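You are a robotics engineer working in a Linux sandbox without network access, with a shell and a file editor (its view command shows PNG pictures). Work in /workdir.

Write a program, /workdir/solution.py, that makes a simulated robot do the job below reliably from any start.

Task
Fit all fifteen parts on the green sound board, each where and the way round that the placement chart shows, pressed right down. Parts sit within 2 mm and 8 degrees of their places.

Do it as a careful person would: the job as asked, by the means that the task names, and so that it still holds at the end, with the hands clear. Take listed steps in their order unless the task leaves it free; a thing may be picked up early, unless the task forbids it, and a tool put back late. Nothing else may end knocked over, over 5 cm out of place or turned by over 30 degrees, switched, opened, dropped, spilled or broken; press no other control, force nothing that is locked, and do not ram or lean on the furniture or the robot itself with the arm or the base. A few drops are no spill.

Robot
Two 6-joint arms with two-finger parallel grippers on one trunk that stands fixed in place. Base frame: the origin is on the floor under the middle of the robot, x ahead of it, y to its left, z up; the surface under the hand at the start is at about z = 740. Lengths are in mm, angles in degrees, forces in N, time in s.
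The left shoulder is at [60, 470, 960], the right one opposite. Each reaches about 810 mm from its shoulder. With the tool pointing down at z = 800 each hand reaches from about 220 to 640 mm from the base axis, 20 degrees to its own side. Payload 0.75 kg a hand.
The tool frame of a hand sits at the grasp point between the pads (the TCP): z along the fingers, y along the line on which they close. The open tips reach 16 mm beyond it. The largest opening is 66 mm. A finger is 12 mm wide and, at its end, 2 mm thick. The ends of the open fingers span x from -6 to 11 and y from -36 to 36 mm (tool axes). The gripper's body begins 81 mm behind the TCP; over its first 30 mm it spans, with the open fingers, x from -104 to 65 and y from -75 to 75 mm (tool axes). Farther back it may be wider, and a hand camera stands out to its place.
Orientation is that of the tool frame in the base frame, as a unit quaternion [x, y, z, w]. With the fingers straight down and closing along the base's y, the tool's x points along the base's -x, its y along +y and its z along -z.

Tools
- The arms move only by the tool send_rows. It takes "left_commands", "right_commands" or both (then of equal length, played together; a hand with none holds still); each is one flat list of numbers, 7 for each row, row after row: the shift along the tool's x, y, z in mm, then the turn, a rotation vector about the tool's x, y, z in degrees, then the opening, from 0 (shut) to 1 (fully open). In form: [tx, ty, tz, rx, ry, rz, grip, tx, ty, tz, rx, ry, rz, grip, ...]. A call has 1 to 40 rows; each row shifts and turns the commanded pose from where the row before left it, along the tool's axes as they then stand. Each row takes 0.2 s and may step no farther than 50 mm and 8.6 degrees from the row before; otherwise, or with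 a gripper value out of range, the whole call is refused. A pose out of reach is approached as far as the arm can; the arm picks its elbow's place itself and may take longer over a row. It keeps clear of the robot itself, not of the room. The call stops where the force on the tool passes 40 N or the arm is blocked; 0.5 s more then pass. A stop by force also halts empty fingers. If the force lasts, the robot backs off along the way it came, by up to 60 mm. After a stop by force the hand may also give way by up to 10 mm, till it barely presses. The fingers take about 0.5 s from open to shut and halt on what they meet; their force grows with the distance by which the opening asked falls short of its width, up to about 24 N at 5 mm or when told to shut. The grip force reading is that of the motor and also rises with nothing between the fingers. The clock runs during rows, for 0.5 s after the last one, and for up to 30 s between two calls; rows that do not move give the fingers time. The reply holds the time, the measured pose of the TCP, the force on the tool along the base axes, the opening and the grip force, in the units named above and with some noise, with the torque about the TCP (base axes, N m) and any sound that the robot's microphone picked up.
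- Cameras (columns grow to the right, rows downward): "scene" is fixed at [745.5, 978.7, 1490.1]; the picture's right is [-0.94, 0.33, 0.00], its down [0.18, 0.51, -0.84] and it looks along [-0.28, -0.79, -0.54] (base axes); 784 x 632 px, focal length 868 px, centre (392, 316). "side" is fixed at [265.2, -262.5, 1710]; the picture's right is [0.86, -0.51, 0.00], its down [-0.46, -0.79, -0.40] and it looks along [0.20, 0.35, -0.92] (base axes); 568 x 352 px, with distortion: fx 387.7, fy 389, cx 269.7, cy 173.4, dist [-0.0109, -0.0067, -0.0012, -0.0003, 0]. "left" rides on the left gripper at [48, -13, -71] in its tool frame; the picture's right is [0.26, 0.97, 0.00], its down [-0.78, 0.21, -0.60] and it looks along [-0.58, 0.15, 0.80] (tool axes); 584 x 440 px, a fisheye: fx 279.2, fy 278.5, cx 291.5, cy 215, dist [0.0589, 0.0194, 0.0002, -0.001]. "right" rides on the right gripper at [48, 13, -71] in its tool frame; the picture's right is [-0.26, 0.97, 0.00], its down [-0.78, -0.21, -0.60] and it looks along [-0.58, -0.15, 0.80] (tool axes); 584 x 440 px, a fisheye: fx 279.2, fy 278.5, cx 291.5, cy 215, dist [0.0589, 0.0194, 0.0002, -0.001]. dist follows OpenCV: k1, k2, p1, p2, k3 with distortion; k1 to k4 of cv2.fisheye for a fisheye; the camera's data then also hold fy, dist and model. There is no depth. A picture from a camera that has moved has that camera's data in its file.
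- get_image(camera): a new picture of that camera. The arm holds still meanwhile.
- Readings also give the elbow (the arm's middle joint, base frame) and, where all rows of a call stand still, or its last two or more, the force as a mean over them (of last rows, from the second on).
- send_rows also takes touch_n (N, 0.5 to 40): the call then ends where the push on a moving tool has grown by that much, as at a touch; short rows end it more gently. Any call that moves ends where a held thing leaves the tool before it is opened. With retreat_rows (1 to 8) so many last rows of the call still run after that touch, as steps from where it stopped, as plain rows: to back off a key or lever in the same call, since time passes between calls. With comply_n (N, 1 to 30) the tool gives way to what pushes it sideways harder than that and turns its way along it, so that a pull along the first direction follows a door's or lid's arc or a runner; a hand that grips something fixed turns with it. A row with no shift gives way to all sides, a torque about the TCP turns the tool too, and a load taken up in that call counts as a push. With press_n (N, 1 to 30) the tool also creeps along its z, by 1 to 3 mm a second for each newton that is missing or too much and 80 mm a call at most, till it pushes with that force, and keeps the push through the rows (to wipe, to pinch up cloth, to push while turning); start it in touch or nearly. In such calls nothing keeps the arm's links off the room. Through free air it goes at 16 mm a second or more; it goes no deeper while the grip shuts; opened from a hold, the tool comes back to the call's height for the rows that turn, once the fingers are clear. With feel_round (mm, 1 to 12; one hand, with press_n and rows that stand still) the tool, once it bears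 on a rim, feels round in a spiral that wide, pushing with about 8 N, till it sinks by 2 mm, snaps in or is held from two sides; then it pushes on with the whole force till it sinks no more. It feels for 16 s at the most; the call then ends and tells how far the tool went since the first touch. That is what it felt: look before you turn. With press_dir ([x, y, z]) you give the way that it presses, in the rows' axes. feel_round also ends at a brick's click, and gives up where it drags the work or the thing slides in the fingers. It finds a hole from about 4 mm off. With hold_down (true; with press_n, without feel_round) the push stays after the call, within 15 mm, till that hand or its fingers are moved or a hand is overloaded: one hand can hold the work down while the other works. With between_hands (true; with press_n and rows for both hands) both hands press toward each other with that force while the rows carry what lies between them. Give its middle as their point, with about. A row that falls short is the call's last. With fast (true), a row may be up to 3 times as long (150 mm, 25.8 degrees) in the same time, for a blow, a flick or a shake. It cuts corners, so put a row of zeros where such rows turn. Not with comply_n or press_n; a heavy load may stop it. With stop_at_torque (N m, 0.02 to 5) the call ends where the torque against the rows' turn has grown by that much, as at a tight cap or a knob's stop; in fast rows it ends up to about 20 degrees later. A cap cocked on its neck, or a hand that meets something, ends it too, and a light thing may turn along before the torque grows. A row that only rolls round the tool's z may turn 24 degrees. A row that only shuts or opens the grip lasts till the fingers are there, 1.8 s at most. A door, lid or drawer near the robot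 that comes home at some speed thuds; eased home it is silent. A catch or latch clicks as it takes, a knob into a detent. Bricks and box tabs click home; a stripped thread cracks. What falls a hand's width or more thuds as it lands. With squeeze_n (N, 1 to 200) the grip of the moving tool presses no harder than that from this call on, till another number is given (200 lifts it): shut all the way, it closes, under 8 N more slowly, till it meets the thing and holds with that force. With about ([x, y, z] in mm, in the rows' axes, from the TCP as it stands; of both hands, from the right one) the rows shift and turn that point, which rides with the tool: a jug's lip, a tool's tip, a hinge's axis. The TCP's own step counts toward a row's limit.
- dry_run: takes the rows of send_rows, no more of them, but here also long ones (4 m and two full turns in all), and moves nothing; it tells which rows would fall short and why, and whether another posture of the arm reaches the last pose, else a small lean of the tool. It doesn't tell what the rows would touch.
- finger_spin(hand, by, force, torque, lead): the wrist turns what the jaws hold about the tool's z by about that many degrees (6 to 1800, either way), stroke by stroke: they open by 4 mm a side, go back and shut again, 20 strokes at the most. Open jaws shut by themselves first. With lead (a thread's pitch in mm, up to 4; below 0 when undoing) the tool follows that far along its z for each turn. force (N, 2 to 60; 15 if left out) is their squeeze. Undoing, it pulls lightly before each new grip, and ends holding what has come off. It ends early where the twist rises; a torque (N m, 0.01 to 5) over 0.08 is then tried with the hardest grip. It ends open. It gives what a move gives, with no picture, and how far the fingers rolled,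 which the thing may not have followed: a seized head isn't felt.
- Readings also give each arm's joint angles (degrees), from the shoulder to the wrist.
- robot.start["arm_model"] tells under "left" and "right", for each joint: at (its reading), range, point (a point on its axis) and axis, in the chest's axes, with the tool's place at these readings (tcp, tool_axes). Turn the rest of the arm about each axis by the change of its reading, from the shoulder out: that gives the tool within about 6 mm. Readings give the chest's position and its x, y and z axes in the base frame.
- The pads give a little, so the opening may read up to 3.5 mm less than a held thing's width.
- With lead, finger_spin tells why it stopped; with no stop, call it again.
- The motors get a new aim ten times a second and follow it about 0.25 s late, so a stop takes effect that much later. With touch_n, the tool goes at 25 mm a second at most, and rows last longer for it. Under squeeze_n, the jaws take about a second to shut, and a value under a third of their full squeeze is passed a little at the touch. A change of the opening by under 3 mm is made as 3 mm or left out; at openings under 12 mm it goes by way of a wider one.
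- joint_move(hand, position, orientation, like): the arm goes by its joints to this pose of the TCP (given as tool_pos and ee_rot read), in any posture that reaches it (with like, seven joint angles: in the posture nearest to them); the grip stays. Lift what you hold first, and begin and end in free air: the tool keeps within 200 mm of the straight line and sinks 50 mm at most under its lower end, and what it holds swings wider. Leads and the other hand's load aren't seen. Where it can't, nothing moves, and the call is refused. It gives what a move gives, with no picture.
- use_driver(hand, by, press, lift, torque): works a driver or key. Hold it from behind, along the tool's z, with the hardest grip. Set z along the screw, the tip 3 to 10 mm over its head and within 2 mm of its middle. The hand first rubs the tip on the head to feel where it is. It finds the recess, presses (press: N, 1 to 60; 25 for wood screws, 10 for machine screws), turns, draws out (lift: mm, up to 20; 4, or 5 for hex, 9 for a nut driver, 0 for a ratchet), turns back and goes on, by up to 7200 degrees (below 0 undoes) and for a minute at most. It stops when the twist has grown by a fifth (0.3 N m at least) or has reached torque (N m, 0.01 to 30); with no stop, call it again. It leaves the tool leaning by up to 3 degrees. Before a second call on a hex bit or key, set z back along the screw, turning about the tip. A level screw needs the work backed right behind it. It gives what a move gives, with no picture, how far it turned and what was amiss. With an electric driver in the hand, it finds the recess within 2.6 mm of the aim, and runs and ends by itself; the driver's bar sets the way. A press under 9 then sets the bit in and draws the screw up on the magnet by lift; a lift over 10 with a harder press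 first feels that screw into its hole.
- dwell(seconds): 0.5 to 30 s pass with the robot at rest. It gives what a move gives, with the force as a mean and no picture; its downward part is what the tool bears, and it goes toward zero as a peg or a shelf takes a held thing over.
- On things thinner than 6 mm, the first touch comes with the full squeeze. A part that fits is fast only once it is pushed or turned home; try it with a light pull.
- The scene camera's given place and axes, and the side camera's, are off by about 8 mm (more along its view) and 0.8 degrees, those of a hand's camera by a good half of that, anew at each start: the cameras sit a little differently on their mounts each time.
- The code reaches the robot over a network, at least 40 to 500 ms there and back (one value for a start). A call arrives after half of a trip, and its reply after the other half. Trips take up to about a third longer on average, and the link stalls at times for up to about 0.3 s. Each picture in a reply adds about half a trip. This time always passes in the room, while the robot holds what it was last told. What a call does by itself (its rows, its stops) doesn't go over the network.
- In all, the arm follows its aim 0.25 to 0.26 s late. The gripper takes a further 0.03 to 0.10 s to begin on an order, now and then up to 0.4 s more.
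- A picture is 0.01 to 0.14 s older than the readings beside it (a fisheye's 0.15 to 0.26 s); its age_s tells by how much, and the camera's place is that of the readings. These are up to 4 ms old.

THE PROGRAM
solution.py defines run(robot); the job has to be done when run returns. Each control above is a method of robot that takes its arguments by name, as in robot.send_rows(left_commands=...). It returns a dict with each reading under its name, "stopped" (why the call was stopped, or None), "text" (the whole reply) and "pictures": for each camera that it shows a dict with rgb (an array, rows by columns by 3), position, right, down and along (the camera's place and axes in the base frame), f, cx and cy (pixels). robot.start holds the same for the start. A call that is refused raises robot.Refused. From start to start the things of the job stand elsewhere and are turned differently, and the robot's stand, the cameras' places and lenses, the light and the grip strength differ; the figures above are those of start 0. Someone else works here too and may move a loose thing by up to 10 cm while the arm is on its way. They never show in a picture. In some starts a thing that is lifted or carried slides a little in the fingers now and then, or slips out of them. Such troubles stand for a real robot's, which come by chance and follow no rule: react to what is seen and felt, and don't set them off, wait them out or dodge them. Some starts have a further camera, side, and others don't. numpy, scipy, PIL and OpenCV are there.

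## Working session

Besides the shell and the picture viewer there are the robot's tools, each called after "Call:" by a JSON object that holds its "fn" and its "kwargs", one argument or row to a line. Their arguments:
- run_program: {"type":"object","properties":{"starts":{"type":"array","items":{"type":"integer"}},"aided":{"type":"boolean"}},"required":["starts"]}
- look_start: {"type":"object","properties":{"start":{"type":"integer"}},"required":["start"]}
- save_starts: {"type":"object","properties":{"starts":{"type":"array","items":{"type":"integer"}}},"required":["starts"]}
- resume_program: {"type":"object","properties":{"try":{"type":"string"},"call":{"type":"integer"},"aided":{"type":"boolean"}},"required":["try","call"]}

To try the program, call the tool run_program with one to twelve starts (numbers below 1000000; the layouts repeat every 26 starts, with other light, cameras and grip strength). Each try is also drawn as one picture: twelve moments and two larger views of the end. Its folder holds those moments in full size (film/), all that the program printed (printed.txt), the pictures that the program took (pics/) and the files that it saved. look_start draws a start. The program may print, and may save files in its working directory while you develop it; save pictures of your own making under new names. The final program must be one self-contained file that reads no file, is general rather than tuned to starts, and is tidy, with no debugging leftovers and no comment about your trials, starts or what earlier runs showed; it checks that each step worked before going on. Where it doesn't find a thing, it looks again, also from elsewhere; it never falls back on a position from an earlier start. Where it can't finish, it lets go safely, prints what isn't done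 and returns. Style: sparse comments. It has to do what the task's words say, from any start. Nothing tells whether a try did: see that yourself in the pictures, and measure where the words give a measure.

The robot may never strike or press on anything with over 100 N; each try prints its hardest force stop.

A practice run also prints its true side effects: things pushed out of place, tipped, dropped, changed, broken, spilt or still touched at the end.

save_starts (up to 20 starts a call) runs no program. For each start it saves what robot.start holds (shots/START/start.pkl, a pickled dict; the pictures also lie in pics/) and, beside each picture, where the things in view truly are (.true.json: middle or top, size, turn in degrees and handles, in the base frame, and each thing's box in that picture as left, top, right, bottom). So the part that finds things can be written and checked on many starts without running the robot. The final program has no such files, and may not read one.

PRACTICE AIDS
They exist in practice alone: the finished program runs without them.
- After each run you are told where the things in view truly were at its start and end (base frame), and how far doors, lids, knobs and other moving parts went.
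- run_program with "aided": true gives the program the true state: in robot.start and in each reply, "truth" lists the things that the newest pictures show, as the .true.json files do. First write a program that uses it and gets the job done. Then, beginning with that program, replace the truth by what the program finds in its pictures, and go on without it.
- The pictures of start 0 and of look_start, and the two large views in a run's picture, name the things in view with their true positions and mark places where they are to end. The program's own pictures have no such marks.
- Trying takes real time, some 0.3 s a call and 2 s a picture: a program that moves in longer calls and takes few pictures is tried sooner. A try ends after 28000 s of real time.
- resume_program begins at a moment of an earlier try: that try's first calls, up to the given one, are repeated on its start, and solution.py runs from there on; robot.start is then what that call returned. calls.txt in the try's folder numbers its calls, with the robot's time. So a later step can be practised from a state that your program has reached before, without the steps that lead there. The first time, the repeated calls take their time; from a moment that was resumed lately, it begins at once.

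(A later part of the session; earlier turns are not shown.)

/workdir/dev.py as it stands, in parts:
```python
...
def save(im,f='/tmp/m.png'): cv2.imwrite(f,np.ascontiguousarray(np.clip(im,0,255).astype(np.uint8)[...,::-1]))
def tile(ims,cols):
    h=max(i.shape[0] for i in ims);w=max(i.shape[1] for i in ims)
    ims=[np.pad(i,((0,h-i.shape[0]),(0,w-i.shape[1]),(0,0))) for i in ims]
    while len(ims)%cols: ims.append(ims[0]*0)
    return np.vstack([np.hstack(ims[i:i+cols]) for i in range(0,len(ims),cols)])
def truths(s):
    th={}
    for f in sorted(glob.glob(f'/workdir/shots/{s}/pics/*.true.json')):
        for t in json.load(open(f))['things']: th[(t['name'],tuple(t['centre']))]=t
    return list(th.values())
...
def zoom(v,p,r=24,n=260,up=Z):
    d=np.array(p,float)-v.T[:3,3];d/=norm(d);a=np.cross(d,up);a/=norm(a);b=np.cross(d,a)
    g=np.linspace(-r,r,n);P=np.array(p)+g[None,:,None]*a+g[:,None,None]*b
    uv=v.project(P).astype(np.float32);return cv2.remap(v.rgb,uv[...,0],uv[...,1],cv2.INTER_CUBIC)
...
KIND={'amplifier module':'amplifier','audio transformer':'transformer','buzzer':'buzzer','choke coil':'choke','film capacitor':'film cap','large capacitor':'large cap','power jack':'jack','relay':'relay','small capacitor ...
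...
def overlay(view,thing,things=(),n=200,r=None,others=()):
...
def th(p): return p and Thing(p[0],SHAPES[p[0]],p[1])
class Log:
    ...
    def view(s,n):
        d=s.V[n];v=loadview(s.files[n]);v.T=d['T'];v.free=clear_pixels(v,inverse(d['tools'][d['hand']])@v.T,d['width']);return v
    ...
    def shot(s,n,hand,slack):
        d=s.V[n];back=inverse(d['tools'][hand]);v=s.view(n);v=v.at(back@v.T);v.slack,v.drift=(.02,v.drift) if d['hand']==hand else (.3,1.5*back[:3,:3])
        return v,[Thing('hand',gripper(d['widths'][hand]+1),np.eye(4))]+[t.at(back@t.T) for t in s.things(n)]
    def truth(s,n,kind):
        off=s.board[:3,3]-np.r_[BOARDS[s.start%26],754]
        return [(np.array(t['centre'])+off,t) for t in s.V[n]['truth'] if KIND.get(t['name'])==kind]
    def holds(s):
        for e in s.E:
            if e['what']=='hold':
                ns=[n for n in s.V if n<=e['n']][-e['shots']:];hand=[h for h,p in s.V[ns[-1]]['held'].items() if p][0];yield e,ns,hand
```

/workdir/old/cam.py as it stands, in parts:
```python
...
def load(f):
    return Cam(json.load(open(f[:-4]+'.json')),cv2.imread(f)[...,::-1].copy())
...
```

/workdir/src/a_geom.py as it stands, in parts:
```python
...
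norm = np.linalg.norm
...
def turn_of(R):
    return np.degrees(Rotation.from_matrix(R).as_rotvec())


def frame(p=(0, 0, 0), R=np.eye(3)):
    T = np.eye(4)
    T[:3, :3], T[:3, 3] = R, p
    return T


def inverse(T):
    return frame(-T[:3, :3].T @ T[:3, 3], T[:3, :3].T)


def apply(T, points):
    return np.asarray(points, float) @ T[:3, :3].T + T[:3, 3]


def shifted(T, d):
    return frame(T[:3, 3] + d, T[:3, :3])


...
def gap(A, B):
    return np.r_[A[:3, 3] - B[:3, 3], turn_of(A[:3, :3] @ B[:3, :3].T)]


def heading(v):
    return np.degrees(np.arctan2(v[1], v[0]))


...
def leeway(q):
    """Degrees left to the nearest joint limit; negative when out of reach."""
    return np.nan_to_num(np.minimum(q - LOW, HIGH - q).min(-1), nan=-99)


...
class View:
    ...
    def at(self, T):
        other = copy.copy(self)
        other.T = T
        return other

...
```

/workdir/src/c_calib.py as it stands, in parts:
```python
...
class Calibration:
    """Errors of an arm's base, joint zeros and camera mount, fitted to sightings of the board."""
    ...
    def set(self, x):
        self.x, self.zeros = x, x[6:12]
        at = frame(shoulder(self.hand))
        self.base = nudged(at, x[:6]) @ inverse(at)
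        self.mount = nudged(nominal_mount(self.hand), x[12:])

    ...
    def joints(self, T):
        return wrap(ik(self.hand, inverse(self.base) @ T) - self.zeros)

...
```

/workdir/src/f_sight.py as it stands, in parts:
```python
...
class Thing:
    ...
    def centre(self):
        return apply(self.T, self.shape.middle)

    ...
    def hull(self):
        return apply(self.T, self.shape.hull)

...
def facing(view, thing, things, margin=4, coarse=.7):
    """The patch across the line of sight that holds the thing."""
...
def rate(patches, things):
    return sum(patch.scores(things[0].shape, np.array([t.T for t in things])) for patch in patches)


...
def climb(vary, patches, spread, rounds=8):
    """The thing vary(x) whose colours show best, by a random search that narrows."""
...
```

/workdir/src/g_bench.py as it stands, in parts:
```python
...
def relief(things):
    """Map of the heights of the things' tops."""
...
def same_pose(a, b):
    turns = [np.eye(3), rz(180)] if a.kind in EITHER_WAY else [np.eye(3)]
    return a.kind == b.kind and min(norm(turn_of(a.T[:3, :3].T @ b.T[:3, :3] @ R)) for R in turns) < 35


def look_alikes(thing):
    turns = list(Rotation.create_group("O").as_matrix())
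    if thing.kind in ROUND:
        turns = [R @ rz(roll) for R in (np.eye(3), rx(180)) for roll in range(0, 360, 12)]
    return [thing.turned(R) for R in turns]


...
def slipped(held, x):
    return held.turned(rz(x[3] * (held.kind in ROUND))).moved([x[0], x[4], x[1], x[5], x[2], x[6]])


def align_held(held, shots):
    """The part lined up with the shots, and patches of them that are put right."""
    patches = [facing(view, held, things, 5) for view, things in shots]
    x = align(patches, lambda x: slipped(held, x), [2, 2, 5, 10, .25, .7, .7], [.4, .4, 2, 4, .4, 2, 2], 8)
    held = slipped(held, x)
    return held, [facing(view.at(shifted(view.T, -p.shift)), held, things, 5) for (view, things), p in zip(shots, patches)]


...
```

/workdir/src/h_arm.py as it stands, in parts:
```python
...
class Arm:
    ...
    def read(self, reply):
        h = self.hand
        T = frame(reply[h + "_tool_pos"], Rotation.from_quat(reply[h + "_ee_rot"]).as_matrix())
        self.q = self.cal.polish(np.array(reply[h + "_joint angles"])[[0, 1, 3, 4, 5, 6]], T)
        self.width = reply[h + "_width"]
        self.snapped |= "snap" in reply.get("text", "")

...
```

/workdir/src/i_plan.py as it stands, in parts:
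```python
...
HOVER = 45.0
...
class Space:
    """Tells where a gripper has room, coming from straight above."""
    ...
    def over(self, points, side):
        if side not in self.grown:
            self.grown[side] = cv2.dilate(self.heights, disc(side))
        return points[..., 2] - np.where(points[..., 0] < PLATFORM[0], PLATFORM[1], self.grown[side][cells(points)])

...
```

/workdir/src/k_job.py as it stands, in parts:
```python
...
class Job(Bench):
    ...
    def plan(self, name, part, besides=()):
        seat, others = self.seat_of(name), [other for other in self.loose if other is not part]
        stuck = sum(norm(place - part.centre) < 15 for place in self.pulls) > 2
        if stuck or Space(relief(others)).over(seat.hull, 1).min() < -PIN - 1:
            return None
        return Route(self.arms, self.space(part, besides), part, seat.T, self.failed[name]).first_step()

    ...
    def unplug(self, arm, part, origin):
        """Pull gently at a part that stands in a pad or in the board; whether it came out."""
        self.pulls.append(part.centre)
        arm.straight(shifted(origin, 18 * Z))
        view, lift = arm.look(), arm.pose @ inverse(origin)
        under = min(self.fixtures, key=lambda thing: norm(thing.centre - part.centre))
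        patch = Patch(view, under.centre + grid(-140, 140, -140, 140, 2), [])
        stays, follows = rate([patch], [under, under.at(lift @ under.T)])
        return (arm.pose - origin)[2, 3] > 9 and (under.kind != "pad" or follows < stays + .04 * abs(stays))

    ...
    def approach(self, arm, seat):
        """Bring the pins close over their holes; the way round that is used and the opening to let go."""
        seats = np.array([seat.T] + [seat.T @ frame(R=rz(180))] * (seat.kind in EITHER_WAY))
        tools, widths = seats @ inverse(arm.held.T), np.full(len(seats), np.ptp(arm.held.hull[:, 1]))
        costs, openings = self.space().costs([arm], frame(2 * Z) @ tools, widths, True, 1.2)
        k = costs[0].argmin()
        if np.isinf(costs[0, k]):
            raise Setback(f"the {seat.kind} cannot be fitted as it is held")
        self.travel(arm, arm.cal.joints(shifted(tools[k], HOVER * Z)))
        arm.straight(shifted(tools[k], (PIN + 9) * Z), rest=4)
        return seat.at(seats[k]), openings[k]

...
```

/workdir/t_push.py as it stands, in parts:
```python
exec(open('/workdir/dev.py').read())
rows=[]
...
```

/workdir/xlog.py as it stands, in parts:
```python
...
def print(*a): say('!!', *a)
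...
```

```bash
cd /workdir && export OMP_NUM_THREADS=1 && cat > t_held.py <<'EOF'
exec(open('/workdir/dev.py').read())
class FA:
    def __init__(s,h,x): s.hand=h;s.cal=Calibration(h);s.cal.set(x)
for run in sys.argv[1:]:
    G=Log(run);lines=[l for l in open(G.dir+'/log.txt') if 'cannot be fitted' in l]
    for l in lines:
        n=int(l[1:].split()[0]);st=[e for e in G.E if e['what']=='step' and e['n']<=n-1][-1];ho=[e for e in G.E if e['what']=='hold' and e['n']<=n][-1]
        S=G.L['states'][st['n']];arm=FA(st['hand'],G.L['cal'][st['hand']]);held=th(ho['after']);plan=held.at(inverse(st['grasp']))
        things=[th(p) for k in ('fixtures','loose','unknown') for p in S['lists'][k] if norm(p[1]-st['part'][1])>3]+[th(p) for p in S['seated'].values()]
        sp=Space(np.maximum(relief(things),S['clutter'].astype(np.float32).repeat(2,0).repeat(2,1)[:-1,:-1]))
        w=np.ptp(held.hull[:,1]);o=''
        for H in (plan,held):
            T=frame(2*Z)@st['goal']@inverse(H.T);q=arm.cal.joints(T);q2=arm.cal.joints(shifted(T,HOVER*Z))
            pts=apply(T,Space.POINTS+max(w+3.5,12.5)*Space.SPREAD);ov=sp.over(pts,1)-Space.BENEATH;k=ov.argmin()
            o+=f' | lee {min(arm.cal.leeway(q),arm.cal.leeway(q2)):.1f} q {q[1:5].round()} lean {np.degrees(np.arccos(-T[2,2])):.0f} room {ov.min():.1f} pt {Space.POINTS[k].round()}'
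        d=gap(plan.T,held.T);Rr=turn_of(inverse(plan.T)[:3,:3]@held.T[:3,:3])
        print(run[-2:],n,st['name'],st['hand'][0],'dpart',(inverse(plan.T)@held.T)[:3,3].round(1),Rr.round(),o)
G=Log('033_start28');print(*[(m[0],m[1],m[3],m[6]) for m in G.L['moves'][-8:]]);print([ (a['q'].round(),a['aim'].round()) for a in list(G.L['states'].values())[-1]['arms']]);print([(n,G.V[n]['q'].round()) for n in list(G.V)[-3:]],G.L['cal']['left'][6:12])
EOF
python t_held.py 033_start{35,36,38,44,46,32} | sed 's/\[ */[/g; s/  */ /g; s/\. / /g; s/\.\]/]/g'
```

```text
35 395 C1 r dpart [-1.2 -0.5 30.9] [-2 179 -1] | lee 12.1 q [57 60 15 27] lean 38 room 5.9 pt [8 -2 16] | lee -99.0 q [nan nan nan nan] lean 142 room -228.7 pt [45 30 -200]
35 952 C3 r dpart [-0.1 -3.1 -0.1] [-3 -1 -20] | lee 9.7 q [59 60 52 57] lean 45 room 4.2 pt [-4 -2 16] | lee -99.0 q [nan nan nan nan] lean 48 room -5.0 pt [-19 19 -20]
36 245 C1 l dpart [-0.4 0.3 27.2] [-8 179 -1] | lee 11.9 q [57 61 -23 26] lean 38 room 5.4 pt [-4 -2 16] | lee -99.0 q [nan nan nan nan] lean 143 room -184.6 pt [-45 30 -200]
36 288 C1 l dpart [-0.2 -0.1 27.4] [-11 178 -3] | lee 11.0 q [58 59 28 30] lean 38 room 5.4 pt [-4 -2 16] | lee -99.0 q [nan nan nan nan] lean 145 room -170.9 pt [45 30 -200]
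36 333 C1 l dpart [1.2 -0.5 24.7] [11 -179 0] | lee 12.3 q [57 66 -51 23] lean 45 room 5.6 pt [-4 -2 16] | lee -99.0 q [nan nan nan nan] lean 135 room -208.9 pt [-45 30 -200]
36 987 C4 r dpart [-0.1 -0.2 -0.2] [-3 0 -12] | lee 17.4 q [52 76 55 45] lean 45 room 2.9 pt [-0 10 -3] | lee 11.6 q [57 65 52 58] lean 48 room -7.8 pt [-10 8 2]
36 1590 VR1 r dpart [2.2 -0.3 19.6] [174 2 -16] | lee 23.6 q [45 90 -74 36] lean 45 room 4.8 pt [-4 -2 16] | lee -20.4 q [89 59 -135 104] lean 124 room -137.0 pt [45 -30 -200]
38 421 C2 r dpart [0.4 0.6 0.4] [1 2 -18] | lee 2.6 q [66 47 60 51] lean 52 room 14.1 pt [8 -2 16] | lee -99.0 q [nan nan nan nan] lean 51 room 9.4 pt [19 4 -27]
38 581 L1 r dpart [0.1 0.8 0.5] [-0 -0 -11] | lee 5.9 q [63 52 52 48] lean 45 room 3.0 pt [8 -2 16] | lee -2.4 q [71 35 48 62] lean 45 room -9.3 pt [16 -19 -20]
44 235 VR1 r dpart [-2.3 -0.4 24 ] [178 1 -1] | lee 22.6 q [46 92 -82 42] lean 52 room 4.2 pt [-116 -24 -105] | lee -22.6 q [92 56 -135 107] lean 128 room -143.3 pt [45 -30 -200]
44 305 VR1 r dpart [-1.8 0.2 0.3] [-0 4 1] | lee 22.6 q [46 92 -82 42] lean 52 room 4.2 pt [-116 -24 -105] | lee 21.2 q [48 92 -86 45] lean 56 room -6.5 pt [-116 24 -105]
44 876 L1 r dpart [-0.2 -0.5 1.2] [-1 0 -12] | lee 7.0 q [62 55 53 45] lean 45 room 3.0 pt [-4 -2 16] | lee -1.6 q [71 38 50 61] lean 46 room -11.4 pt [-13 19 -20]
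46 500 U1 r dpart [0.3 -1.2 0.9] [-1 4 178] | lee 9.6 q [59 64 -69 43] lean 52 room 2.9 pt [-116 -24 -105] | lee -99.0 q [nan nan nan nan] lean 51 room -102.6 pt [-116 -24 -143]
46 588 U1 r dpart [0.7 -0.3 -0.8] [2 -1 -179] | lee 9.6 q [59 64 -69 43] lean 52 room 2.9 pt [-116 -24 -105] | lee -99.0 q [nan nan nan nan] lean 51 room -102.0 pt [-116 -24 -143]
46 628 U1 r dpart [0 -0.9 0.6] [-0 3 179] | lee 9.6 q [59 64 -69 43] lean 52 room 2.9 pt [-116 -24 -105] | lee -99.0 q [nan nan nan nan] lean 52 room -106.1 pt [-116 -24 -143]
46 1645 VR1 r dpart [-2.6 -0 -0.1] [-1 4 1] | lee 30.2 q [38 112 -105 38] lean 52 room 4.2 pt [-116 -24 -105] | lee 29.5 q [39 113 -111 42] lean 56 room -6.7 pt [-116 24 -105]
32 215 J1 r dpart [0.8 -2.4 0.4] [-3 0 0] | lee 18.5 q [50 80 61 44] lean 45 room 2.0 pt [-116 24 -105] | lee 18.1 q [51 81 68 44] lean 48 room -8.4 pt [-116 24 -105]
32 550 J3 r dpart [0.4 -3.1 1.2] [-3 2 0] | lee 23.4 q [46 90 64 46] lean 45 room 3.0 pt [-4 -2 16] | lee 23.0 q [46 92 72 46] lean 48 room -4.7 pt [-116 -24 -105]
32 626 C1 r dpart [0 -1.9 1.2] [-1 0 13] | lee 6.2 q [63 57 60 57] lean 52 room 2.2 pt [-116 -24 -105] | lee 12.1 q [57 71 73 42] lean 53 room -13.2 pt [-104 0 -95]
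32 1061 C3 r dpart [0.5 -1.7 2.4] [-1 -1 -10] | lee 17.7 q [51 77 58 51] lean 45 room 4.2 pt [-4 -2 16] | lee 12.4 q [57 67 53 62] lean 46 room -3.0 pt [-29 26 -48]
32 1148 BZ1 r dpart [-0.5 6.8 1.5] [32 -25 84] | lee 19.9 q [49 78 47 52] lean 38 room 3.0 pt [-4 -2 16] | lee 15.7 q [53 103 -131 61] lean 75 room -64.9 pt [-116 24 -105]
(489, 'left', [292.1, 77.1, 754.4], None) (490, 'left', [344.5, 120.2, 854.0], None) (491, 'left', [384.5, -20.7, 1216.4], None) (492, 'right', [348.0, -392.0, 934.3], None) (494, 'left', [385.1, -26.0, 1207.5], None) (495, 'right', [619.5, -278.9, 905.1], None) (497, 'left', [387.1, -29.0, 1207.2], None) (498, 'right', [564.5, -131.5, 908.3], None)
[(array([74., 63., 11., -115., 88., -62]), array([-222., -166., 305., 456., 40., -90])), (array([44., 46., 54., -36., 68., -108]), array([44., 45., 55., -36., 68., -108]))]
[(493, array([16., 10., 105., -2., 89., -14])), (496, array([30., 51., 46., -37., 81., -98])), (499, array([44., 46., 54., -36., 68., -108]))] [0 -0.19 0.28 -4.07 0.83 0.93]
```

```bash
cd /workdir && export OMP_NUM_THREADS=1 && cat src/f_sight.py | sed -n 1,182p; sed -n 100,274p src/g_bench.py
```

```text
# ---------------------------------------------------------------- fitting shapes to pictures

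class Thing:
    def __init__(self, kind, shape, T):
        self.kind, self.shape, self.T = kind, shape, T

    @property
    def centre(self):
        return apply(self.T, self.shape.middle)

    @property
    def hull(self):
        return apply(self.T, self.shape.hull)

    def at(self, T):
        return Thing(self.kind, self.shape, T)

    def turned(self, R):
        """Turned in its own axes about the middle of its body."""
        middle = frame([0, 0, self.shape.high[2] / 2])
        return self.at(self.T @ middle @ frame(R=R) @ inverse(middle))

    def moved(self, x):
        """Shifted by x[:3] and turned about its centre by x[3:]."""
        return self.at(nudged(frame(self.centre), x) @ frame(-self.centre) @ self.T)


def likelihood(logs, usual, bright, hue):
    """Log likelihood of a colour, given log(rgb + 12)."""
    usual = np.array(usual, np.float32)
    d, along = logs - np.log(usual + 12), usual / (usual + 12)
    lit = d @ (along / (norm(along) + 1e-6))
    off = (lit / (1.73 * bright)) ** 2 + (np.einsum("...i,...i", d, d) - lit ** 2) / hue ** 2
    return -3.5 * np.log1p(off / 4) - float(np.log(bright * hue * hue))


class Patch:
    """Part of a picture, resampled at the given points, with what is known to lie along each ray."""

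    def __init__(self, view, points, things):
        self.eye, self.rays = view.T[:3, 3], points - view.T[:3, 3]
        self.rgb = view.sample(points) * view.gains
        self.valid, self.ridges = view.sample(points, view.free) > 0, view.sample(points, view.ridges)
        i, j = np.array(points.shape[:2]) // 2
        uv = view.project(points[i:i + 2, j:j + 2])
        self.area = abs(np.linalg.det([uv[1, 0] - uv[0, 0], uv[0, 1] - uv[0, 0]]))
        self.strides, self.view = np.array([points[i + 1, j], points[i, j + 1]]) - points[i, j], view
        self.depth = np.full(points.shape[:2], np.inf)
        self.behind = np.zeros(self.depth.shape, np.int16)
        sight = self.rays[i, j] / norm(self.rays[i, j])
        cone = np.arccos(np.clip((self.rays[::4, ::4] @ sight / norm(self.rays[::4, ::4], axis=-1)).min(), -1, 1))
        for thing in things:
            to = thing.centre - self.eye
            if np.arccos(to @ sight / norm(to) * .9999) > cone + .05 + 1.6 * thing.shape.radius / norm(to):
                continue
            depth, facet = thing.shape.cast(thing.T, self.eye, self.rays)
            self.behind = np.where(depth < self.depth, facet // 8, self.behind)
            self.depth = np.minimum(depth, self.depth)

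    def render(self, thing):
        depth, facet = thing.shape.cast(thing.T, self.eye, self.rays)
        return np.where(depth < self.depth + .01, facet, -1)

    def known(self):
        """How well what is known to be there explains each cell."""
        logs, best = np.log(self.rgb + 12), np.full(self.depth.shape, -99, np.float32)
        for index in np.unique(self.behind):
            name, own = list(COLOURS)[index], self.behind == index
            looks = [COLOURS[c] for c in (name, *MARKINGS.get(name, ()))]
            if name in MARKINGS and (own & self.valid).sum() > 400:
                looks.append((np.median(self.rgb[own & self.valid], 0), .2, .055))
            near = cv2.dilate(own.astype(np.uint8), np.ones((3, 3))) > 0
            best[near] = np.max([best[near]] + [likelihood(logs[near], *look) for look in looks], 0)
        return best

    def evidence(self):
        """For each colour, how much better it explains each cell than what is known to be there."""
        logs = np.log(self.rgb + 12)
        fits = {name: likelihood(logs, *look) for name, look in COLOURS.items()}
        gain = np.array([np.maximum(fits[name], fits[SHEEN.get(name, name)] - .7) for name in COLOURS]) - self.known
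        gain -= np.maximum(gain.max(0) - 6, 0)
        gain = np.maximum(gain, -5)
        metal, pad = map(list(COLOURS).index, ("metal", "pad"))
        gain[metal] = np.clip(36 * self.ridges - 12, -6, 16) * (self.behind != pad)
        return (gain * self.valid * self.area).astype(np.float32)

    def scores(self, shape, frames):
        depth, facet = shape.cast(frames, self.eye, self.rays)
        return (np.take_along_axis(self.evidence, facet // 8, 0) * (depth < self.depth + .01)).sum((1, 2))

    def palette(self, facets):
        """Paint for a rendering: each facet's colour as the picture shows it nearby."""
        pixel = self.area ** -.5
        paints = {}
        for f in np.unique(facets):
            pure = (blur((facets == f).astype(np.float32), pixel) ** 4 * self.valid)[..., None]
            total = blur(np.concatenate([self.rgb * pure, pure], -1), 2.5 * pixel) + 1e-4 * np.dstack(
                [self.rgb, np.ones_like(pure)])
            paints[f] = total[..., :3] / total[..., 3:]

        def paint(facets):
            image = self.rgb.copy()
            for f, colour in paints.items():
                np.copyto(image, colour, where=(facets == f)[..., None])
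            return blur(image, pixel)
        return paint


def facing(view, thing, things, margin=4, coarse=.7):
    """The patch across the line of sight that holds the thing."""
    eye, centre = view.T[:3, 3], thing.centre
    sight = centre - eye
    a = np.cross(sight, [.31, .52, .8])
    axes = np.array([a / norm(a), np.cross(sight, a) / norm(sight) / norm(a)])
    corners = apply(thing.T, thing.shape.corners) - eye
    flat = corners @ axes.T * (sight @ sight / (corners @ sight))[:, None]
    low, high = flat.min(0) - margin, flat.max(0) + margin
    step = max(coarse * norm(sight) / view.f[0], (high - low).max() / 170)
    return Patch(view, centre + grid(low[0], high[0], low[1], high[1], step)[..., :2] @ axes, things)


def rate(patches, things):
    return sum(patch.scores(things[0].shape, np.array([t.T for t in things])) for patch in patches)


def match(patch, thing):
    """The evidence for each pixel of the thing: about 4 where it is there, below 0 where it is not."""
    return rate([patch], [thing])[0] / (((patch.render(thing) >= 0) & patch.valid).sum() * patch.area + 20)


def climb(vary, patches, spread, rounds=8):
    """The thing vary(x) whose colours show best, by a random search that narrows."""
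    rng, mean, spread = np.random.default_rng(0), np.zeros(len(spread)), np.array(spread, float)
    for _ in range(rounds):
        tries = mean + np.vstack([0 * mean, rng.normal(size=(29, len(mean)))]) * spread
        best = tries[np.argsort(-rate(patches, [vary(x) for x in tries]))[:6]]
        spread, mean = .6 * spread + .4 * np.sqrt(((best - mean) ** 2).mean(0)), best.mean(0)
    return vary(mean)


def align(patches, vary, spread, steps, rounds=6):
    """The x for which the thing vary(x) lines up with the pictures' edges.

    Each picture may shift by its own slack and by a drift that all share; each patch keeps its shift.
    """
    n, slopes = len(steps), {}
    drift = np.vstack([np.zeros((n, 3))] + [np.linalg.pinv(p.strides).T @ p.view.drift for p in patches])
    spread = np.r_[spread, [p.view.slack / norm(stride) for p in patches for stride in p.strides]]
    prior = np.linalg.inv(np.diag(spread ** 2) + drift @ drift.T)
    x, steps = np.zeros(len(spread)), np.r_[steps, np.ones(2 * len(patches))]
    for turn_number in range(rounds):
        H, g = prior.copy(), -prior @ x
        for k, patch in enumerate(patches):
            own = np.r_[:n, n + 2 * k, n + 2 * k + 1]

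            def render(dx):
                thing = vary(x[:n] + dx)
                return patch.render(thing.at(shifted(thing.T, x[own[n:]] @ patch.strides)))
            facets, pixel = render(0), patch.area ** -.5
            paint = patch.palette(facets)
            drawn = paint(facets)
            if turn_number % 2 == 0:
                slopes[k] = [(render(d), render(-d)) for d in np.diag(steps[:n])]
            edges = np.array(np.gradient(drawn, axis=(0, 1)))
            J = np.concatenate([[(paint(a) - paint(b)) / (2 * s) for (a, b), s in zip(slopes[k], steps)], -edges])
            miss = blur(patch.rgb, .6 * pixel) - drawn
            contrast = blur((edges * edges).sum((0, 3)), pixel) * pixel ** 2
            weight = patch.valid * patch.area / (30 + contrast + .3 * blur((miss * miss).sum(-1), pixel))
            weighed = (J * weight[..., None]).reshape(n + 2, -1) * .25
            H[np.ix_(own, own)] += weighed @ J.reshape(n + 2, -1).T
            g[own] += weighed @ miss.ravel()
        step = np.clip(1.3 * np.linalg.solve(H, g), -3 * steps, 3 * steps)
        x = x + step
        if abs(step / steps).max() < .08:
            break
    for patch, shift in zip(patches, x[n:].reshape(-1, 2)):
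        patch.shift = shift @ patch.strides
    return x[:n]
    points, red = grid(*AREA, 2, TABLE + 34), 0
    for view in views:
        logs = np.log(view.sample(points) * view.gains + 12)
        steep = (view.T[2, 3] - points[..., 2]) / norm(view.T[:3, 3] - points, axis=-1)
        red = red + (likelihood(logs, *COLOURS["red"]) > 2) * view.sample(points, view.free) * steep ** 6
    red = blur(red * (abs(relief(things)[::2, ::2] - TABLE - PAD.high[2]) < 1), 4)
    return [(1, points[np.unravel_index(red.argmax(), red.shape)] - 16 * Z)] * int(red.max() > .005)


def relocated(part, view, things):
    """The part where one picture shows it, near where it was thought to be, and how well it matches there."""
    wide = facing(view, part, things, 14, 1.6)
    moved = climb(lambda x: part.moved([x[0], x[1], 0, 0, 0, x[2]]), [wide], [3, 3, 4], 6)
    fits = [slide(start, [facing(view, start, things, 5)]) for start in (part, moved)]
    stays, moves = rate([wide], fits)
    best = fits[int(moves > stays + .06 * abs(stays))]
    return best, match(wide, best)


@functools.cache
def lying(kind, roll):
    """A part's axes on its side, with the face up that a hand leaning toward that azimuth is on."""
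    shape = PARTS[kind]
    return max((ry(90 + tilt) @ rz(-roll) for tilt in range(-18, 19)),
               key=lambda R: ((shape.hull - Z * shape.high[2] / 2) @ R[2]).min())


def resting(kind, R, place):
    """The part with these axes, its body over the place and its lowest point at the place's height."""
    shape = PARTS[kind]
    p = place - R[:, 2] * shape.high[2] / 2
    return Thing(kind, shape, frame([p[0], p[1], place[2] - (shape.hull @ R[2]).min()], R))


def footing(place, heights):
    """The levels on which a part may rest at the place, and whether it may lean on an edge."""
    near, around = (heights[cells(grid(-r, r, -r, r, 4) + place)] for r in (4, 20))
    levels = [level for level in (TABLE, TABLE + PAD.high[2], BOARD_TOP) if (abs(near - level) < 1).any()]
    return levels or [BOARD_TOP], np.ptp(around) > 5


def rough_fits(place, levels, beside_edge, views, things, kinds):
    """The best fit near the place for each way that each kind can rest, the best first."""
    step, reach = 1.5, 7
    points = grid(-33, 33, -33, 33, step) + np.r_[place[:2], np.mean(levels) + 8]
    patches, inner = [Patch(view, points, things) for view in views], len(points) - 2 * reach
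    windows = [np.lib.stride_tricks.sliding_window_view(p.evidence, (inner, inner), (1, 2))
               .reshape(len(COLOURS), -1, inner * inner) for p in patches]
    fits = []
    for kind, level in itertools.product(kinds, levels):
        rolls = range(0, 180 if kind in EITHER_WAY else 360, 45 if kind in ROUND else 90)
        rests = [(lying(kind, roll), 0) for roll in (rolls[:1] if kind in ROUND & EITHER_WAY else rolls)]
        if beside_edge and level == levels[0]:
            rests += [(ry(24) @ R, 0) for R, _ in rests]
        for R, sunk in rests + [(rx(180), 0), (np.eye(3), PIN if level > TABLE + 5 else 0)]:
            tries = [resting(kind, rz(yaw) @ R, np.r_[place[:2], level - sunk]) for yaw in range(0, 360, 18)]
            frames, total = np.array([t.T for t in tries]), 0
            for patch, window in zip(patches, windows):
                depth, facet = PARTS[kind].cast(frames, patch.eye, patch.rays[reach:-reach, reach:-reach])
                colours = np.where(patch.eye[2] + depth * patch.rays[0, 0, 2] > level - 1, facet // 8, -1)
                for c in set(PARTS[kind].colours):
                    total = total + (colours == c).reshape(len(tries), -1).astype(np.float32) @ window[c].T
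            k, i, j = np.unravel_index(total.argmax(), (len(tries), 2 * reach + 1, 2 * reach + 1))
            fits.append((total.max(), tries[k].moved([(i - reach) * step, (j - reach) * step, 0, 0, 0, 0])))
    return sorted(fits, key=lambda fit: -fit[0])


def refined(thing, views, things, rounds=7):
    patches = [facing(view, thing, things, 5) for view in views]
    return thing.moved(align(patches, thing.moved, [2, 2, 2, 5, 5, 5], [.4, .4, .4, 2, 2, 2], rounds))


def same_pose(a, b):
    turns = [np.eye(3), rz(180)] if a.kind in EITHER_WAY else [np.eye(3)]
    return a.kind == b.kind and min(norm(turn_of(a.T[:3, :3].T @ b.T[:3, :3] @ R)) for R in turns) < 35


def look_alikes(thing):
    turns = list(Rotation.create_group("O").as_matrix())
    if thing.kind in ROUND:
        turns = [R @ rz(roll) for R in (np.eye(3), rx(180)) for roll in range(0, 360, 12)]
    return [thing.turned(R) for R in turns]


def settle(thing, patches, beside_edge):
    """The thing slid, turned and rolled as its support allows till its colours fit."""
    across = np.cross(Z, thing.T[:3, 2]) * beside_edge

    def vary(x):
        return thing.turned(rz(x[4] * (thing.kind in ROUND))).moved([*x[:3], *(x[3] * Z + x[5] * across)])
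    return climb(vary, patches, [1.5, 1.5, .3 + beside_edge, 8, 20, 6])


def recognise(candidates, beside_edge, views, things):
    """The part that explains the pictures best, its score, and its lead over the next best, which is also given."""
    around = Thing("", Shape(rod("mat", 17, 17)), frame(candidates[0].centre))
    coarse, fine = ([facing(view, around, things, 2, size) for view in views] for size in (2.6, .9))
    climbed = [settle(thing, coarse, beside_edge) for thing in candidates]
    scores = np.array([rate(coarse, [thing])[0] for thing in climbed])
    rated, seen = [], []
    for k in np.argsort(-scores)[:3]:
        if scores[k] >= scores.max() - .15 * abs(scores.max()) and not any(same_pose(climbed[k], t) for t in seen):
            seen.append(refined(climbed[k], views, things))
            alike = [t for t in look_alikes(seen[-1]) if t.hull[:, 2].min() > TABLE - 4] + seen[-1:]
            alike = [alike[i] for i in np.argsort(-rate(coarse, alike))[:12]]
            rated += zip(rate(fine, alike), alike)
    for _ in range(2):
        score, best = max(rated, key=lambda r: r[0])
        rival_score, rival = max([r for r in rated if not same_pose(r[1], best)] + [(0, best)], key=lambda r: r[0])
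        for thing in (best, rival):
            if not any(thing is t for t in seen):
                seen.append(refined(thing, views, things, 4))
                rated = [r for r in rated if r[1] is not thing] + [(rate(fine, seen[-1:])[0], seen[-1])]
    return best, score, score - rival_score, rival


def levelled(part, levels):
    """The part put square on its support, where it nearly is so."""
    roll = heading(-part.T[2, :3])
    roll = round(roll) if part.kind in ROUND else 90 * round(roll / 90)
    up = max((lying(part.kind, roll % 360)[2], Z, -Z), key=lambda up: up @ part.T[2, :3])
    tilt = np.degrees(np.cross(part.T[:3, :3] @ up, Z))
    square = part.moved(np.r_[0, 0, 0, tilt])
    drop = min((square.hull[:, 2].min() - level + sunk for level in levels for sunk in (0, PIN * (up[2] > .99))), key=abs)
    return square.moved([0, 0, -drop, 0, 0, 0]) if norm(tilt) < 7 and abs(drop) < 2.5 else part


def telling(a, b, sights):
    """For each line of sight, how differently the two things look along it."""
    counts = []
    for sight in sights:
        eye, across = a.centre - 150 * sight, np.linalg.svd(sight[None])[2][1:]
        rays = 150 * sight + grid(-18, 18, -18, 18, 1.2)[..., :2] @ across
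        one, other = (t.shape.cast(t.T, eye, rays)[1] // 8 for t in (a, b))
        counts.append((one != other).sum())
    return np.array(counts) / (max(counts) + 1)


# ---------------------------------------------------------------- a part in the hand, in the tool's frame

def squeezed(held, width):
    """The part once the fingers have squared and centred it; they may have passed its pins by."""
    closing = held.T[1, :3]
    normal = np.round(closing / abs(closing).max() * .5001)
    if held.kind in ROUND and not normal[2]:
        normal = np.r_[closing[:2], 0] / norm(closing[:2])
    held = held.moved(np.r_[0, 0, 0, np.degrees(np.cross(held.T[:3, :3] @ normal, Y))])
    across = min(held.hull[:, 1], held.hull[held.shape.hull[:, 2] > -1, 1], key=lambda y: abs(np.ptp(y) - width - 1))
    return held.moved([0, -(across.max() + across.min()) / 2, 0, 0, 0, 0]), np.ptp(across)


def slipped(held, x):
    return held.turned(rz(x[3] * (held.kind in ROUND))).moved([x[0], x[4], x[1], x[5], x[2], x[6]])


def align_held(held, shots):
    """The part lined up with the shots, and patches of them that are put right."""
    patches = [facing(view, held, things, 5) for view, things in shots]
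    x = align(patches, lambda x: slipped(held, x), [2, 2, 5, 10, .25, .7, .7], [.4, .4, 2, 4, .4, 2, 2], 8)
    held = slipped(held, x)
    return held, [facing(view.at(shifted(view.T, -p.shift)), held, things, 5) for (view, things), p in zip(shots, patches)]


def fit_held(held, shots):
    """The part as these views, each with the things round it, show it in the fingers."""
    coarse = [facing(view, held, things, 12, 1.6) for view, things in shots]
    found = climb(lambda x: slipped(held, np.r_[x, 0, 0, 0]), coarse, [2.5, 2.5, 10, 8], 7)
    apart = norm(gap(found.T, held.T) / [1, 1, 1, 4, 4, 4]) > 2
    fits = [align_held(start, shots) for start in [held, found][:1 + apart]]
    scores = np.array([rate(patches, [fit])[0] for fit, patches in fits])
    held, patches = fits[int(scores[-1] > scores[0] + .06 * abs(scores[0]))]
    alike = [t for t in look_alikes(held) if abs(np.ptp(t.hull[:, 1]) - np.ptp(held.hull[:, 1])) < 2.5]
    bonus = [250 * same_pose(t, held) + 60 * np.allclose(t.T, held.T) for t in alike]
    best = alike[(rate(patches, alike) + bonus).argmax()]
    return held if np.allclose(best.T, held.T) else align_held(best, shots)[0]
```

```bash
cd /workdir && export OMP_NUM_THREADS=1 && cat > /tmp/a.py <<'EOF'
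exec(open('/workdir/dev.py').read())
ims=[]
for run,n in (('033_start36',228),('033_start35',376),('033_start44',498)):
    G=Log(run);e=[e for e in G.E if e['what']=='inspect' and e['n']==n][0];p=th(e['part'])
    ns=[k for k in G.V if k<=n][-4:]
    for k in ns: ims.append(zoom(G.view(k),p.centre,24,230,np.array([.02,0,1])))
    print(run,[(c.round(),t['tilt']) for c,t in G.truth(n,'large cap') if norm(c-p.centre)<20],p.centre.round(),[ (k,G.V[k]['hand']) for k in ns])
save(tile(ims,4))
EOF
python /tmp/a.py
```

```text
033_start36 [(array([310., 161., 758.]), 180)] [309. 161. 756.] [(222, 'left'), (224, 'left'), (226, 'left'), (228, 'left')]
033_start35 [(array([290., -29., 758.]), 180)] [290. -29. 751.] [(370, 'right'), (372, 'right'), (374, 'right'), (376, 'right')]
033_start44 [(array([310., -49., 758.]), 180)] [311. -50. 758.] [(492, 'right'), (494, 'right'), (496, 'right'), (498, 'right')]
```

View /tmp/m.png

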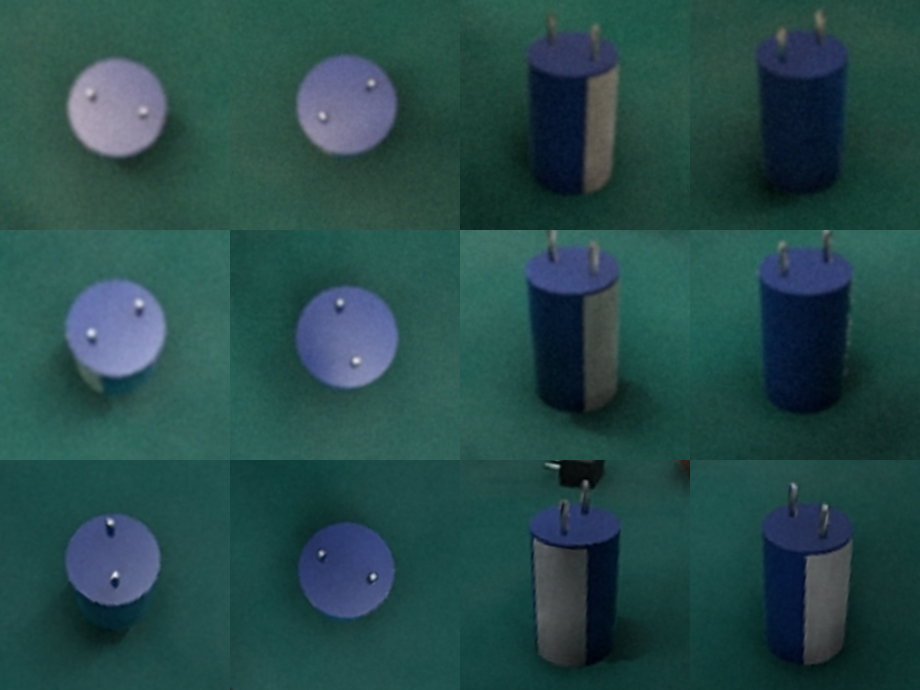

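```bash
cd /workdir && export OMP_NUM_THREADS=1 && cat src/d_colours.py && cat > /tmp/a.py <<'EOF'
exec(open('/workdir/dev.py').read())
C=collections.defaultdict(list)
for s in range(26):
    for t in truths(s):
        if t['name'] in KIND and t['tilt']<80 and KIND[t['name']]!='voice module': C[KIND[t['name']]].append((s,t['tilt'],t['centre'][2]))
print(dict(C))
ims=[]
for run,n in (('033_start46',500),('033_start46',628),('033_start36',1590),('033_start44',235)):
    G=Log(run)
    for e,ns,hand in G.holds():
        if e['n']==n:
            a,b=th(e['before']),th(e['after'])
            st=[x for x in G.E if x['what']=='confirm' and x['n']<n][-1];p=th(st['after'])
            ims.append(overlay(G.view(st['n']),p,n=225))
            for k in ns: v,things=G.shot(k,hand,0);ims.append(overlay(v,b,n=225))
            print(run,n,[(t['tilt'],t['yaw']) for c,t in G.truth(st['n'],a.kind)],np.degrees(np.arccos(p.T[2,2])).round(),heading(p.T[:3,2]).round(),
              [[(t['tilt'],t['yaw']) for c,t in G.truth(k,a.kind)] for k in ns[-1:]],[(np.degrees(np.arccos((G.V[ns[-1]]['tools'][hand]@x.T)[2,2])).round()) for x in (a,b)])
save(tile(ims,4))
EOF
python /tmp/a.py
```

```text
# ---------------------------------------------------------------- colours

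MAT = np.array([36, 90, 79.0])
# Usual red, green and blue beside a mat of the above colour; spread of brightness and of hue.
COLOURS = {
    "mat": ((35, 87, 77), .24, .06), "black": ((30, 31, 29), .42, .06), "holder": ((52, 55, 54), .38, .06),
    "metal": ((112, 124, 118), .4, .07), "white": ((170, 172, 165), .3, .045), "grey": ((56, 82, 73), .48, .17),
    "sky": ((36, 82, 132), .4, .12), "navy": ((21, 37, 74), .3, .12), "green": ((47, 108, 60), .42, .08),
    "yellow": ((145, 123, 30), .42, .12), "copper": ((102, 52, 18), .45, .14), "brown": ((47, 31, 24), .35, .08),
    "red": ((100, 38, 34), .32, .09), "pad": ((200, 165, 168), .3, .06), "board": ((56, 118, 72), .3, .1),
    "brass": ((130, 105, 45), .45, .18), "hand": ((60, 61, 59), .7, .05),
}
MARKINGS = {"mat": (), "holder": (), "pad": ("white",), "board": ("metal", "white"), "brass": ("metal",)}
SHEEN = {"grey": "metal", "black": "holder"}
{'buzzer': [(0, 0, 749.0), (1, 0, 749.0), (4, 0, 749.0), (5, 0, 749.0), (6, 0, 749.0), (7, 0, 749.0), (8, 0, 749.0), (9, 0, 749.0), (10, 0, 749.0), (11, 0, 749.0), (12, 0, 749.0), (13, 0, 749.0), (14, 0, 749.0), (15, 0, 749.0), (16, 0, 749.0), (17, 0, 756.0), (18, 0, 749.0), (20, 0, 749.0), (22, 0, 749.0), (23, 0, 749.0), (24, 0, 749.0), (25, 0, 749.0)], 'terminal': [(0, 0, 758.0), (8, 0, 757.0), (13, 0, 756.0)], 'film cap': [(3, 0, 758.0), (16, 0, 758.0), (23, 0, 758.0), (25, 0, 758.0)], 'large cap': [(13, 0, 765.0)], 'small cap': [(25, 0, 760.0)]}
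033_start46 500 [(90, -180.0)] 90.0 -90.0 [[(86, 119.0)]] [np.float64(86.0), np.float64(88.0)]
033_start46 628 [(90, -151.0)] 90.0 -62.0 [[(86, 119.0)]] [np.float64(86.0), np.float64(87.0)]
033_start36 1590 [(94, 0.0)] 93.0 -89.0 [[(89, -58.0)]] [np.float64(85.0), np.float64(87.0)]
033_start44 235 [(94, 30.0)] 93.0 -60.0 [[(84, -68.0)]] [np.float64(83.0), np.float64(96.0)]
```

View /tmp/m.png

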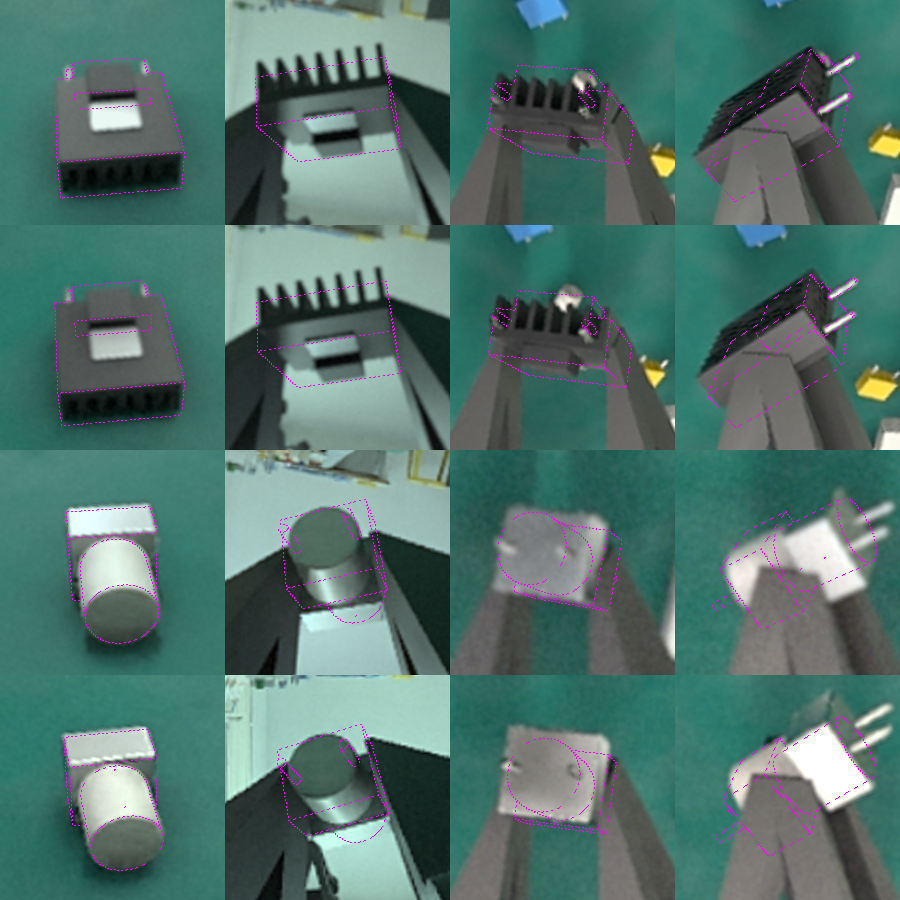

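```bash
cd /workdir && export OMP_NUM_THREADS=1 && cat > t_flip.py <<'EOF'
exec(open('/workdir/dev.py').read())
out=[]
for run in sys.argv[1:]:
    G=Log(run)
    for e,ns,hand in G.holds():
        held=th(e['before']);shots=[G.shot(k,hand,0) for k in ns]
        coarse = [facing(view, held, things, 12, 1.6) for view, things in shots]
        found = climb(lambda x: slipped(held, np.r_[x, 0, 0, 0]), coarse, [2.5, 2.5, 10, 8], 7)
        apart = norm(gap(found.T, held.T) / [1, 1, 1, 4, 4, 4]) > 2
        fits = [align_held(start, shots) for start in [held, found][:1 + apart]]
        scores = np.array([rate(patches, [fit])[0] for fit, patches in fits])
        h, patches = fits[int(scores[-1] > scores[0] + .06 * abs(scores[0]))]
        alike = [t for t in look_alikes(h) if abs(np.ptp(t.hull[:, 1]) - np.ptp(h.hull[:, 1])) < 2.5 and not same_pose(t,h)]
        per=np.array([rate([p],alike)-rate([p],[h])[0] for p in patches]);k=per.sum(0).argmax();base=rate(patches,[h])[0]
        out.append((held.kind,run[-2:],e['n'],int(per.sum(0)[k]),int(base),per[:,k].round(),turn_of(h.T[:3,:3].T@alike[k].T[:3,:3]).round()))
pickle.dump(out,open('/tmp/flip%s.pkl'%sys.argv[1][-2:],'wb'))
EOF
time (python t_flip.py 033_start{35,36,38} & python t_flip.py 033_start{44,46,32,28}; wait)
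cat > /tmp/a.py <<'EOF'
import pickle,collections
o=pickle.load(open('/tmp/flip35.pkl','rb'))+pickle.load(open('/tmp/flip44.pkl','rb'))
for k in sorted({x[0] for x in o}):
    print(k,sorted(x[3] for x in o if x[0]==k))
    for x in o:
        if x[0]==k and x[3]>-100: print('    ',*x[1:])
EOF
python /tmp/a.py
```

```text
amplifier [-4760, -3800, -2385, -2319, -2153, -2093, -1571, 823, 1026, 1747]
     46 500 1026 6264 [ 1660.   746. -1380.] [  0.   0. 180.]
     46 588 823 14982 [1292.  115. -584.] [  0.   0. 180.]
     46 628 1747 4932 [1730.  808. -790.] [  0.   0. 180.]
buzzer [-2392, -1961, -1417, -1337, -591, 1713, 2024, 3470]
     36 934 2024 14322 [   0.  698. 1326.] [  0.  -0. 132.]
     44 1013 3470 11528 [   0. 1447. 2023.] [  0.   0. 108.]
     32 1148 1713 14529 [ 103.   42. 1568.] [ 0.  0. 60.]
choke [-1271, -1025, -1014, -958, -842, -749, -590, -551, -207]
film cap [-2196, -1968, -1933, -1841, -1366, -1332, -1159, -1134]
jack [-804, -666, -605, -558, -494, -467, -230]
large cap [-16033, -8816, -7282, -6928, -5975, -5787, -5586, -5486, -4161, -3588, -2817, -2543, -2392, -2268, -1818, -1053, 5064, 7957, 11444, 12863]
     35 395 5064 11520 [-1929.   990.  6003.] [ -0. 180.  -0.]
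     36 245 11444 15483 [8030. 2598.  817.] [   0. -180.    0.]
     36 288 12863 10307 [6702. 4538. 1623.] [   0. -180.    0.]
     36 333 7957 20513 [5372. 1859.  726.] [   0. -180.    0.]
relay [-3028, -1519, -1511, -1494, -1392, -948]
small cap [-3288, -3242, -3121, -3092, -3021, -1887, -1762, -1395, -1004, -966, -942, -926, -866, -725, -533, -75]
     46 1308 -75 9808 [-333. -388.  645.] [  0.  -0. 120.]
terminal [-762, -685, -658, -653, -629, -619, -593, -576, -575, -512, -31, 56, 253]
     35 1294 56 11755 [ -56. -175.  287.] [  0.   0. 180.]
     36 1398 253 14090 [ -60. -233.  546.] [  0.   0. 180.]
     32 424 -31 8819 [  0.  33. -64.] [  0.   0. 180.]
transformer [-21165, -18827, -17854, -16316, -15052, -14997, -14473, -10142]
voice module [-7002, -5380, -4699, -4456, -3794, -3363]
volume [-3501, -3482, -3126, -2991, -2978, -2262, -1822, -427, -129, 1817, 2463]
     36 1590 1817 3186 [2856. -289. -749.] [180.   0.   0.]
     44 235 2463 2450 [ 3386.  1053. -1976.] [180.   0.   0.]
real	4m20.051s
user	8m3.182s
sys	0m17.941s
```

```bash
cd /workdir && export OMP_NUM_THREADS=1 && cat > /tmp/a.py <<'EOF'
exec(open('/workdir/dev.py').read())
ims=[]
for run,n in (('033_start36',406),('033_start36',740),('033_start46',1328),('033_start35',1041),('033_start46',959),('033_start46',768)):
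    G=Log(run)
    e,ns,hand=[x for x in G.holds() if x[0]['n']<n][-1]
    a,b=th(e['before']),th(e['after'])
    for k in ns: v,things=G.shot(k,hand,0);ims.append(overlay(v,b,n=170))
    print(run,n,(inverse(a.T)@b.T)[:3,3].round(1),turn_of((inverse(a.T)@b.T)[:3,:3]).round())
save(tile(ims,6))
EOF
python /tmp/a.py
```

```text
033_start36 406 [-0.6 -0.7 -2.8] [0. 0. 8.]
033_start36 740 [-0.3 -2.3  0.1] [-0.  0.  0.]
033_start46 1328 [-0.6 -0.4 -0.4] [-1.  1. 10.]
033_start35 1041 [-0.4 -0.4 -1.5] [ 2.  0. 19.]
033_start46 959 [-0.7  0.4  1. ] [-1.  3. 17.]
033_start46 768 [ 1.  -0.6  1.2] [ 0. -2. -7.]
```

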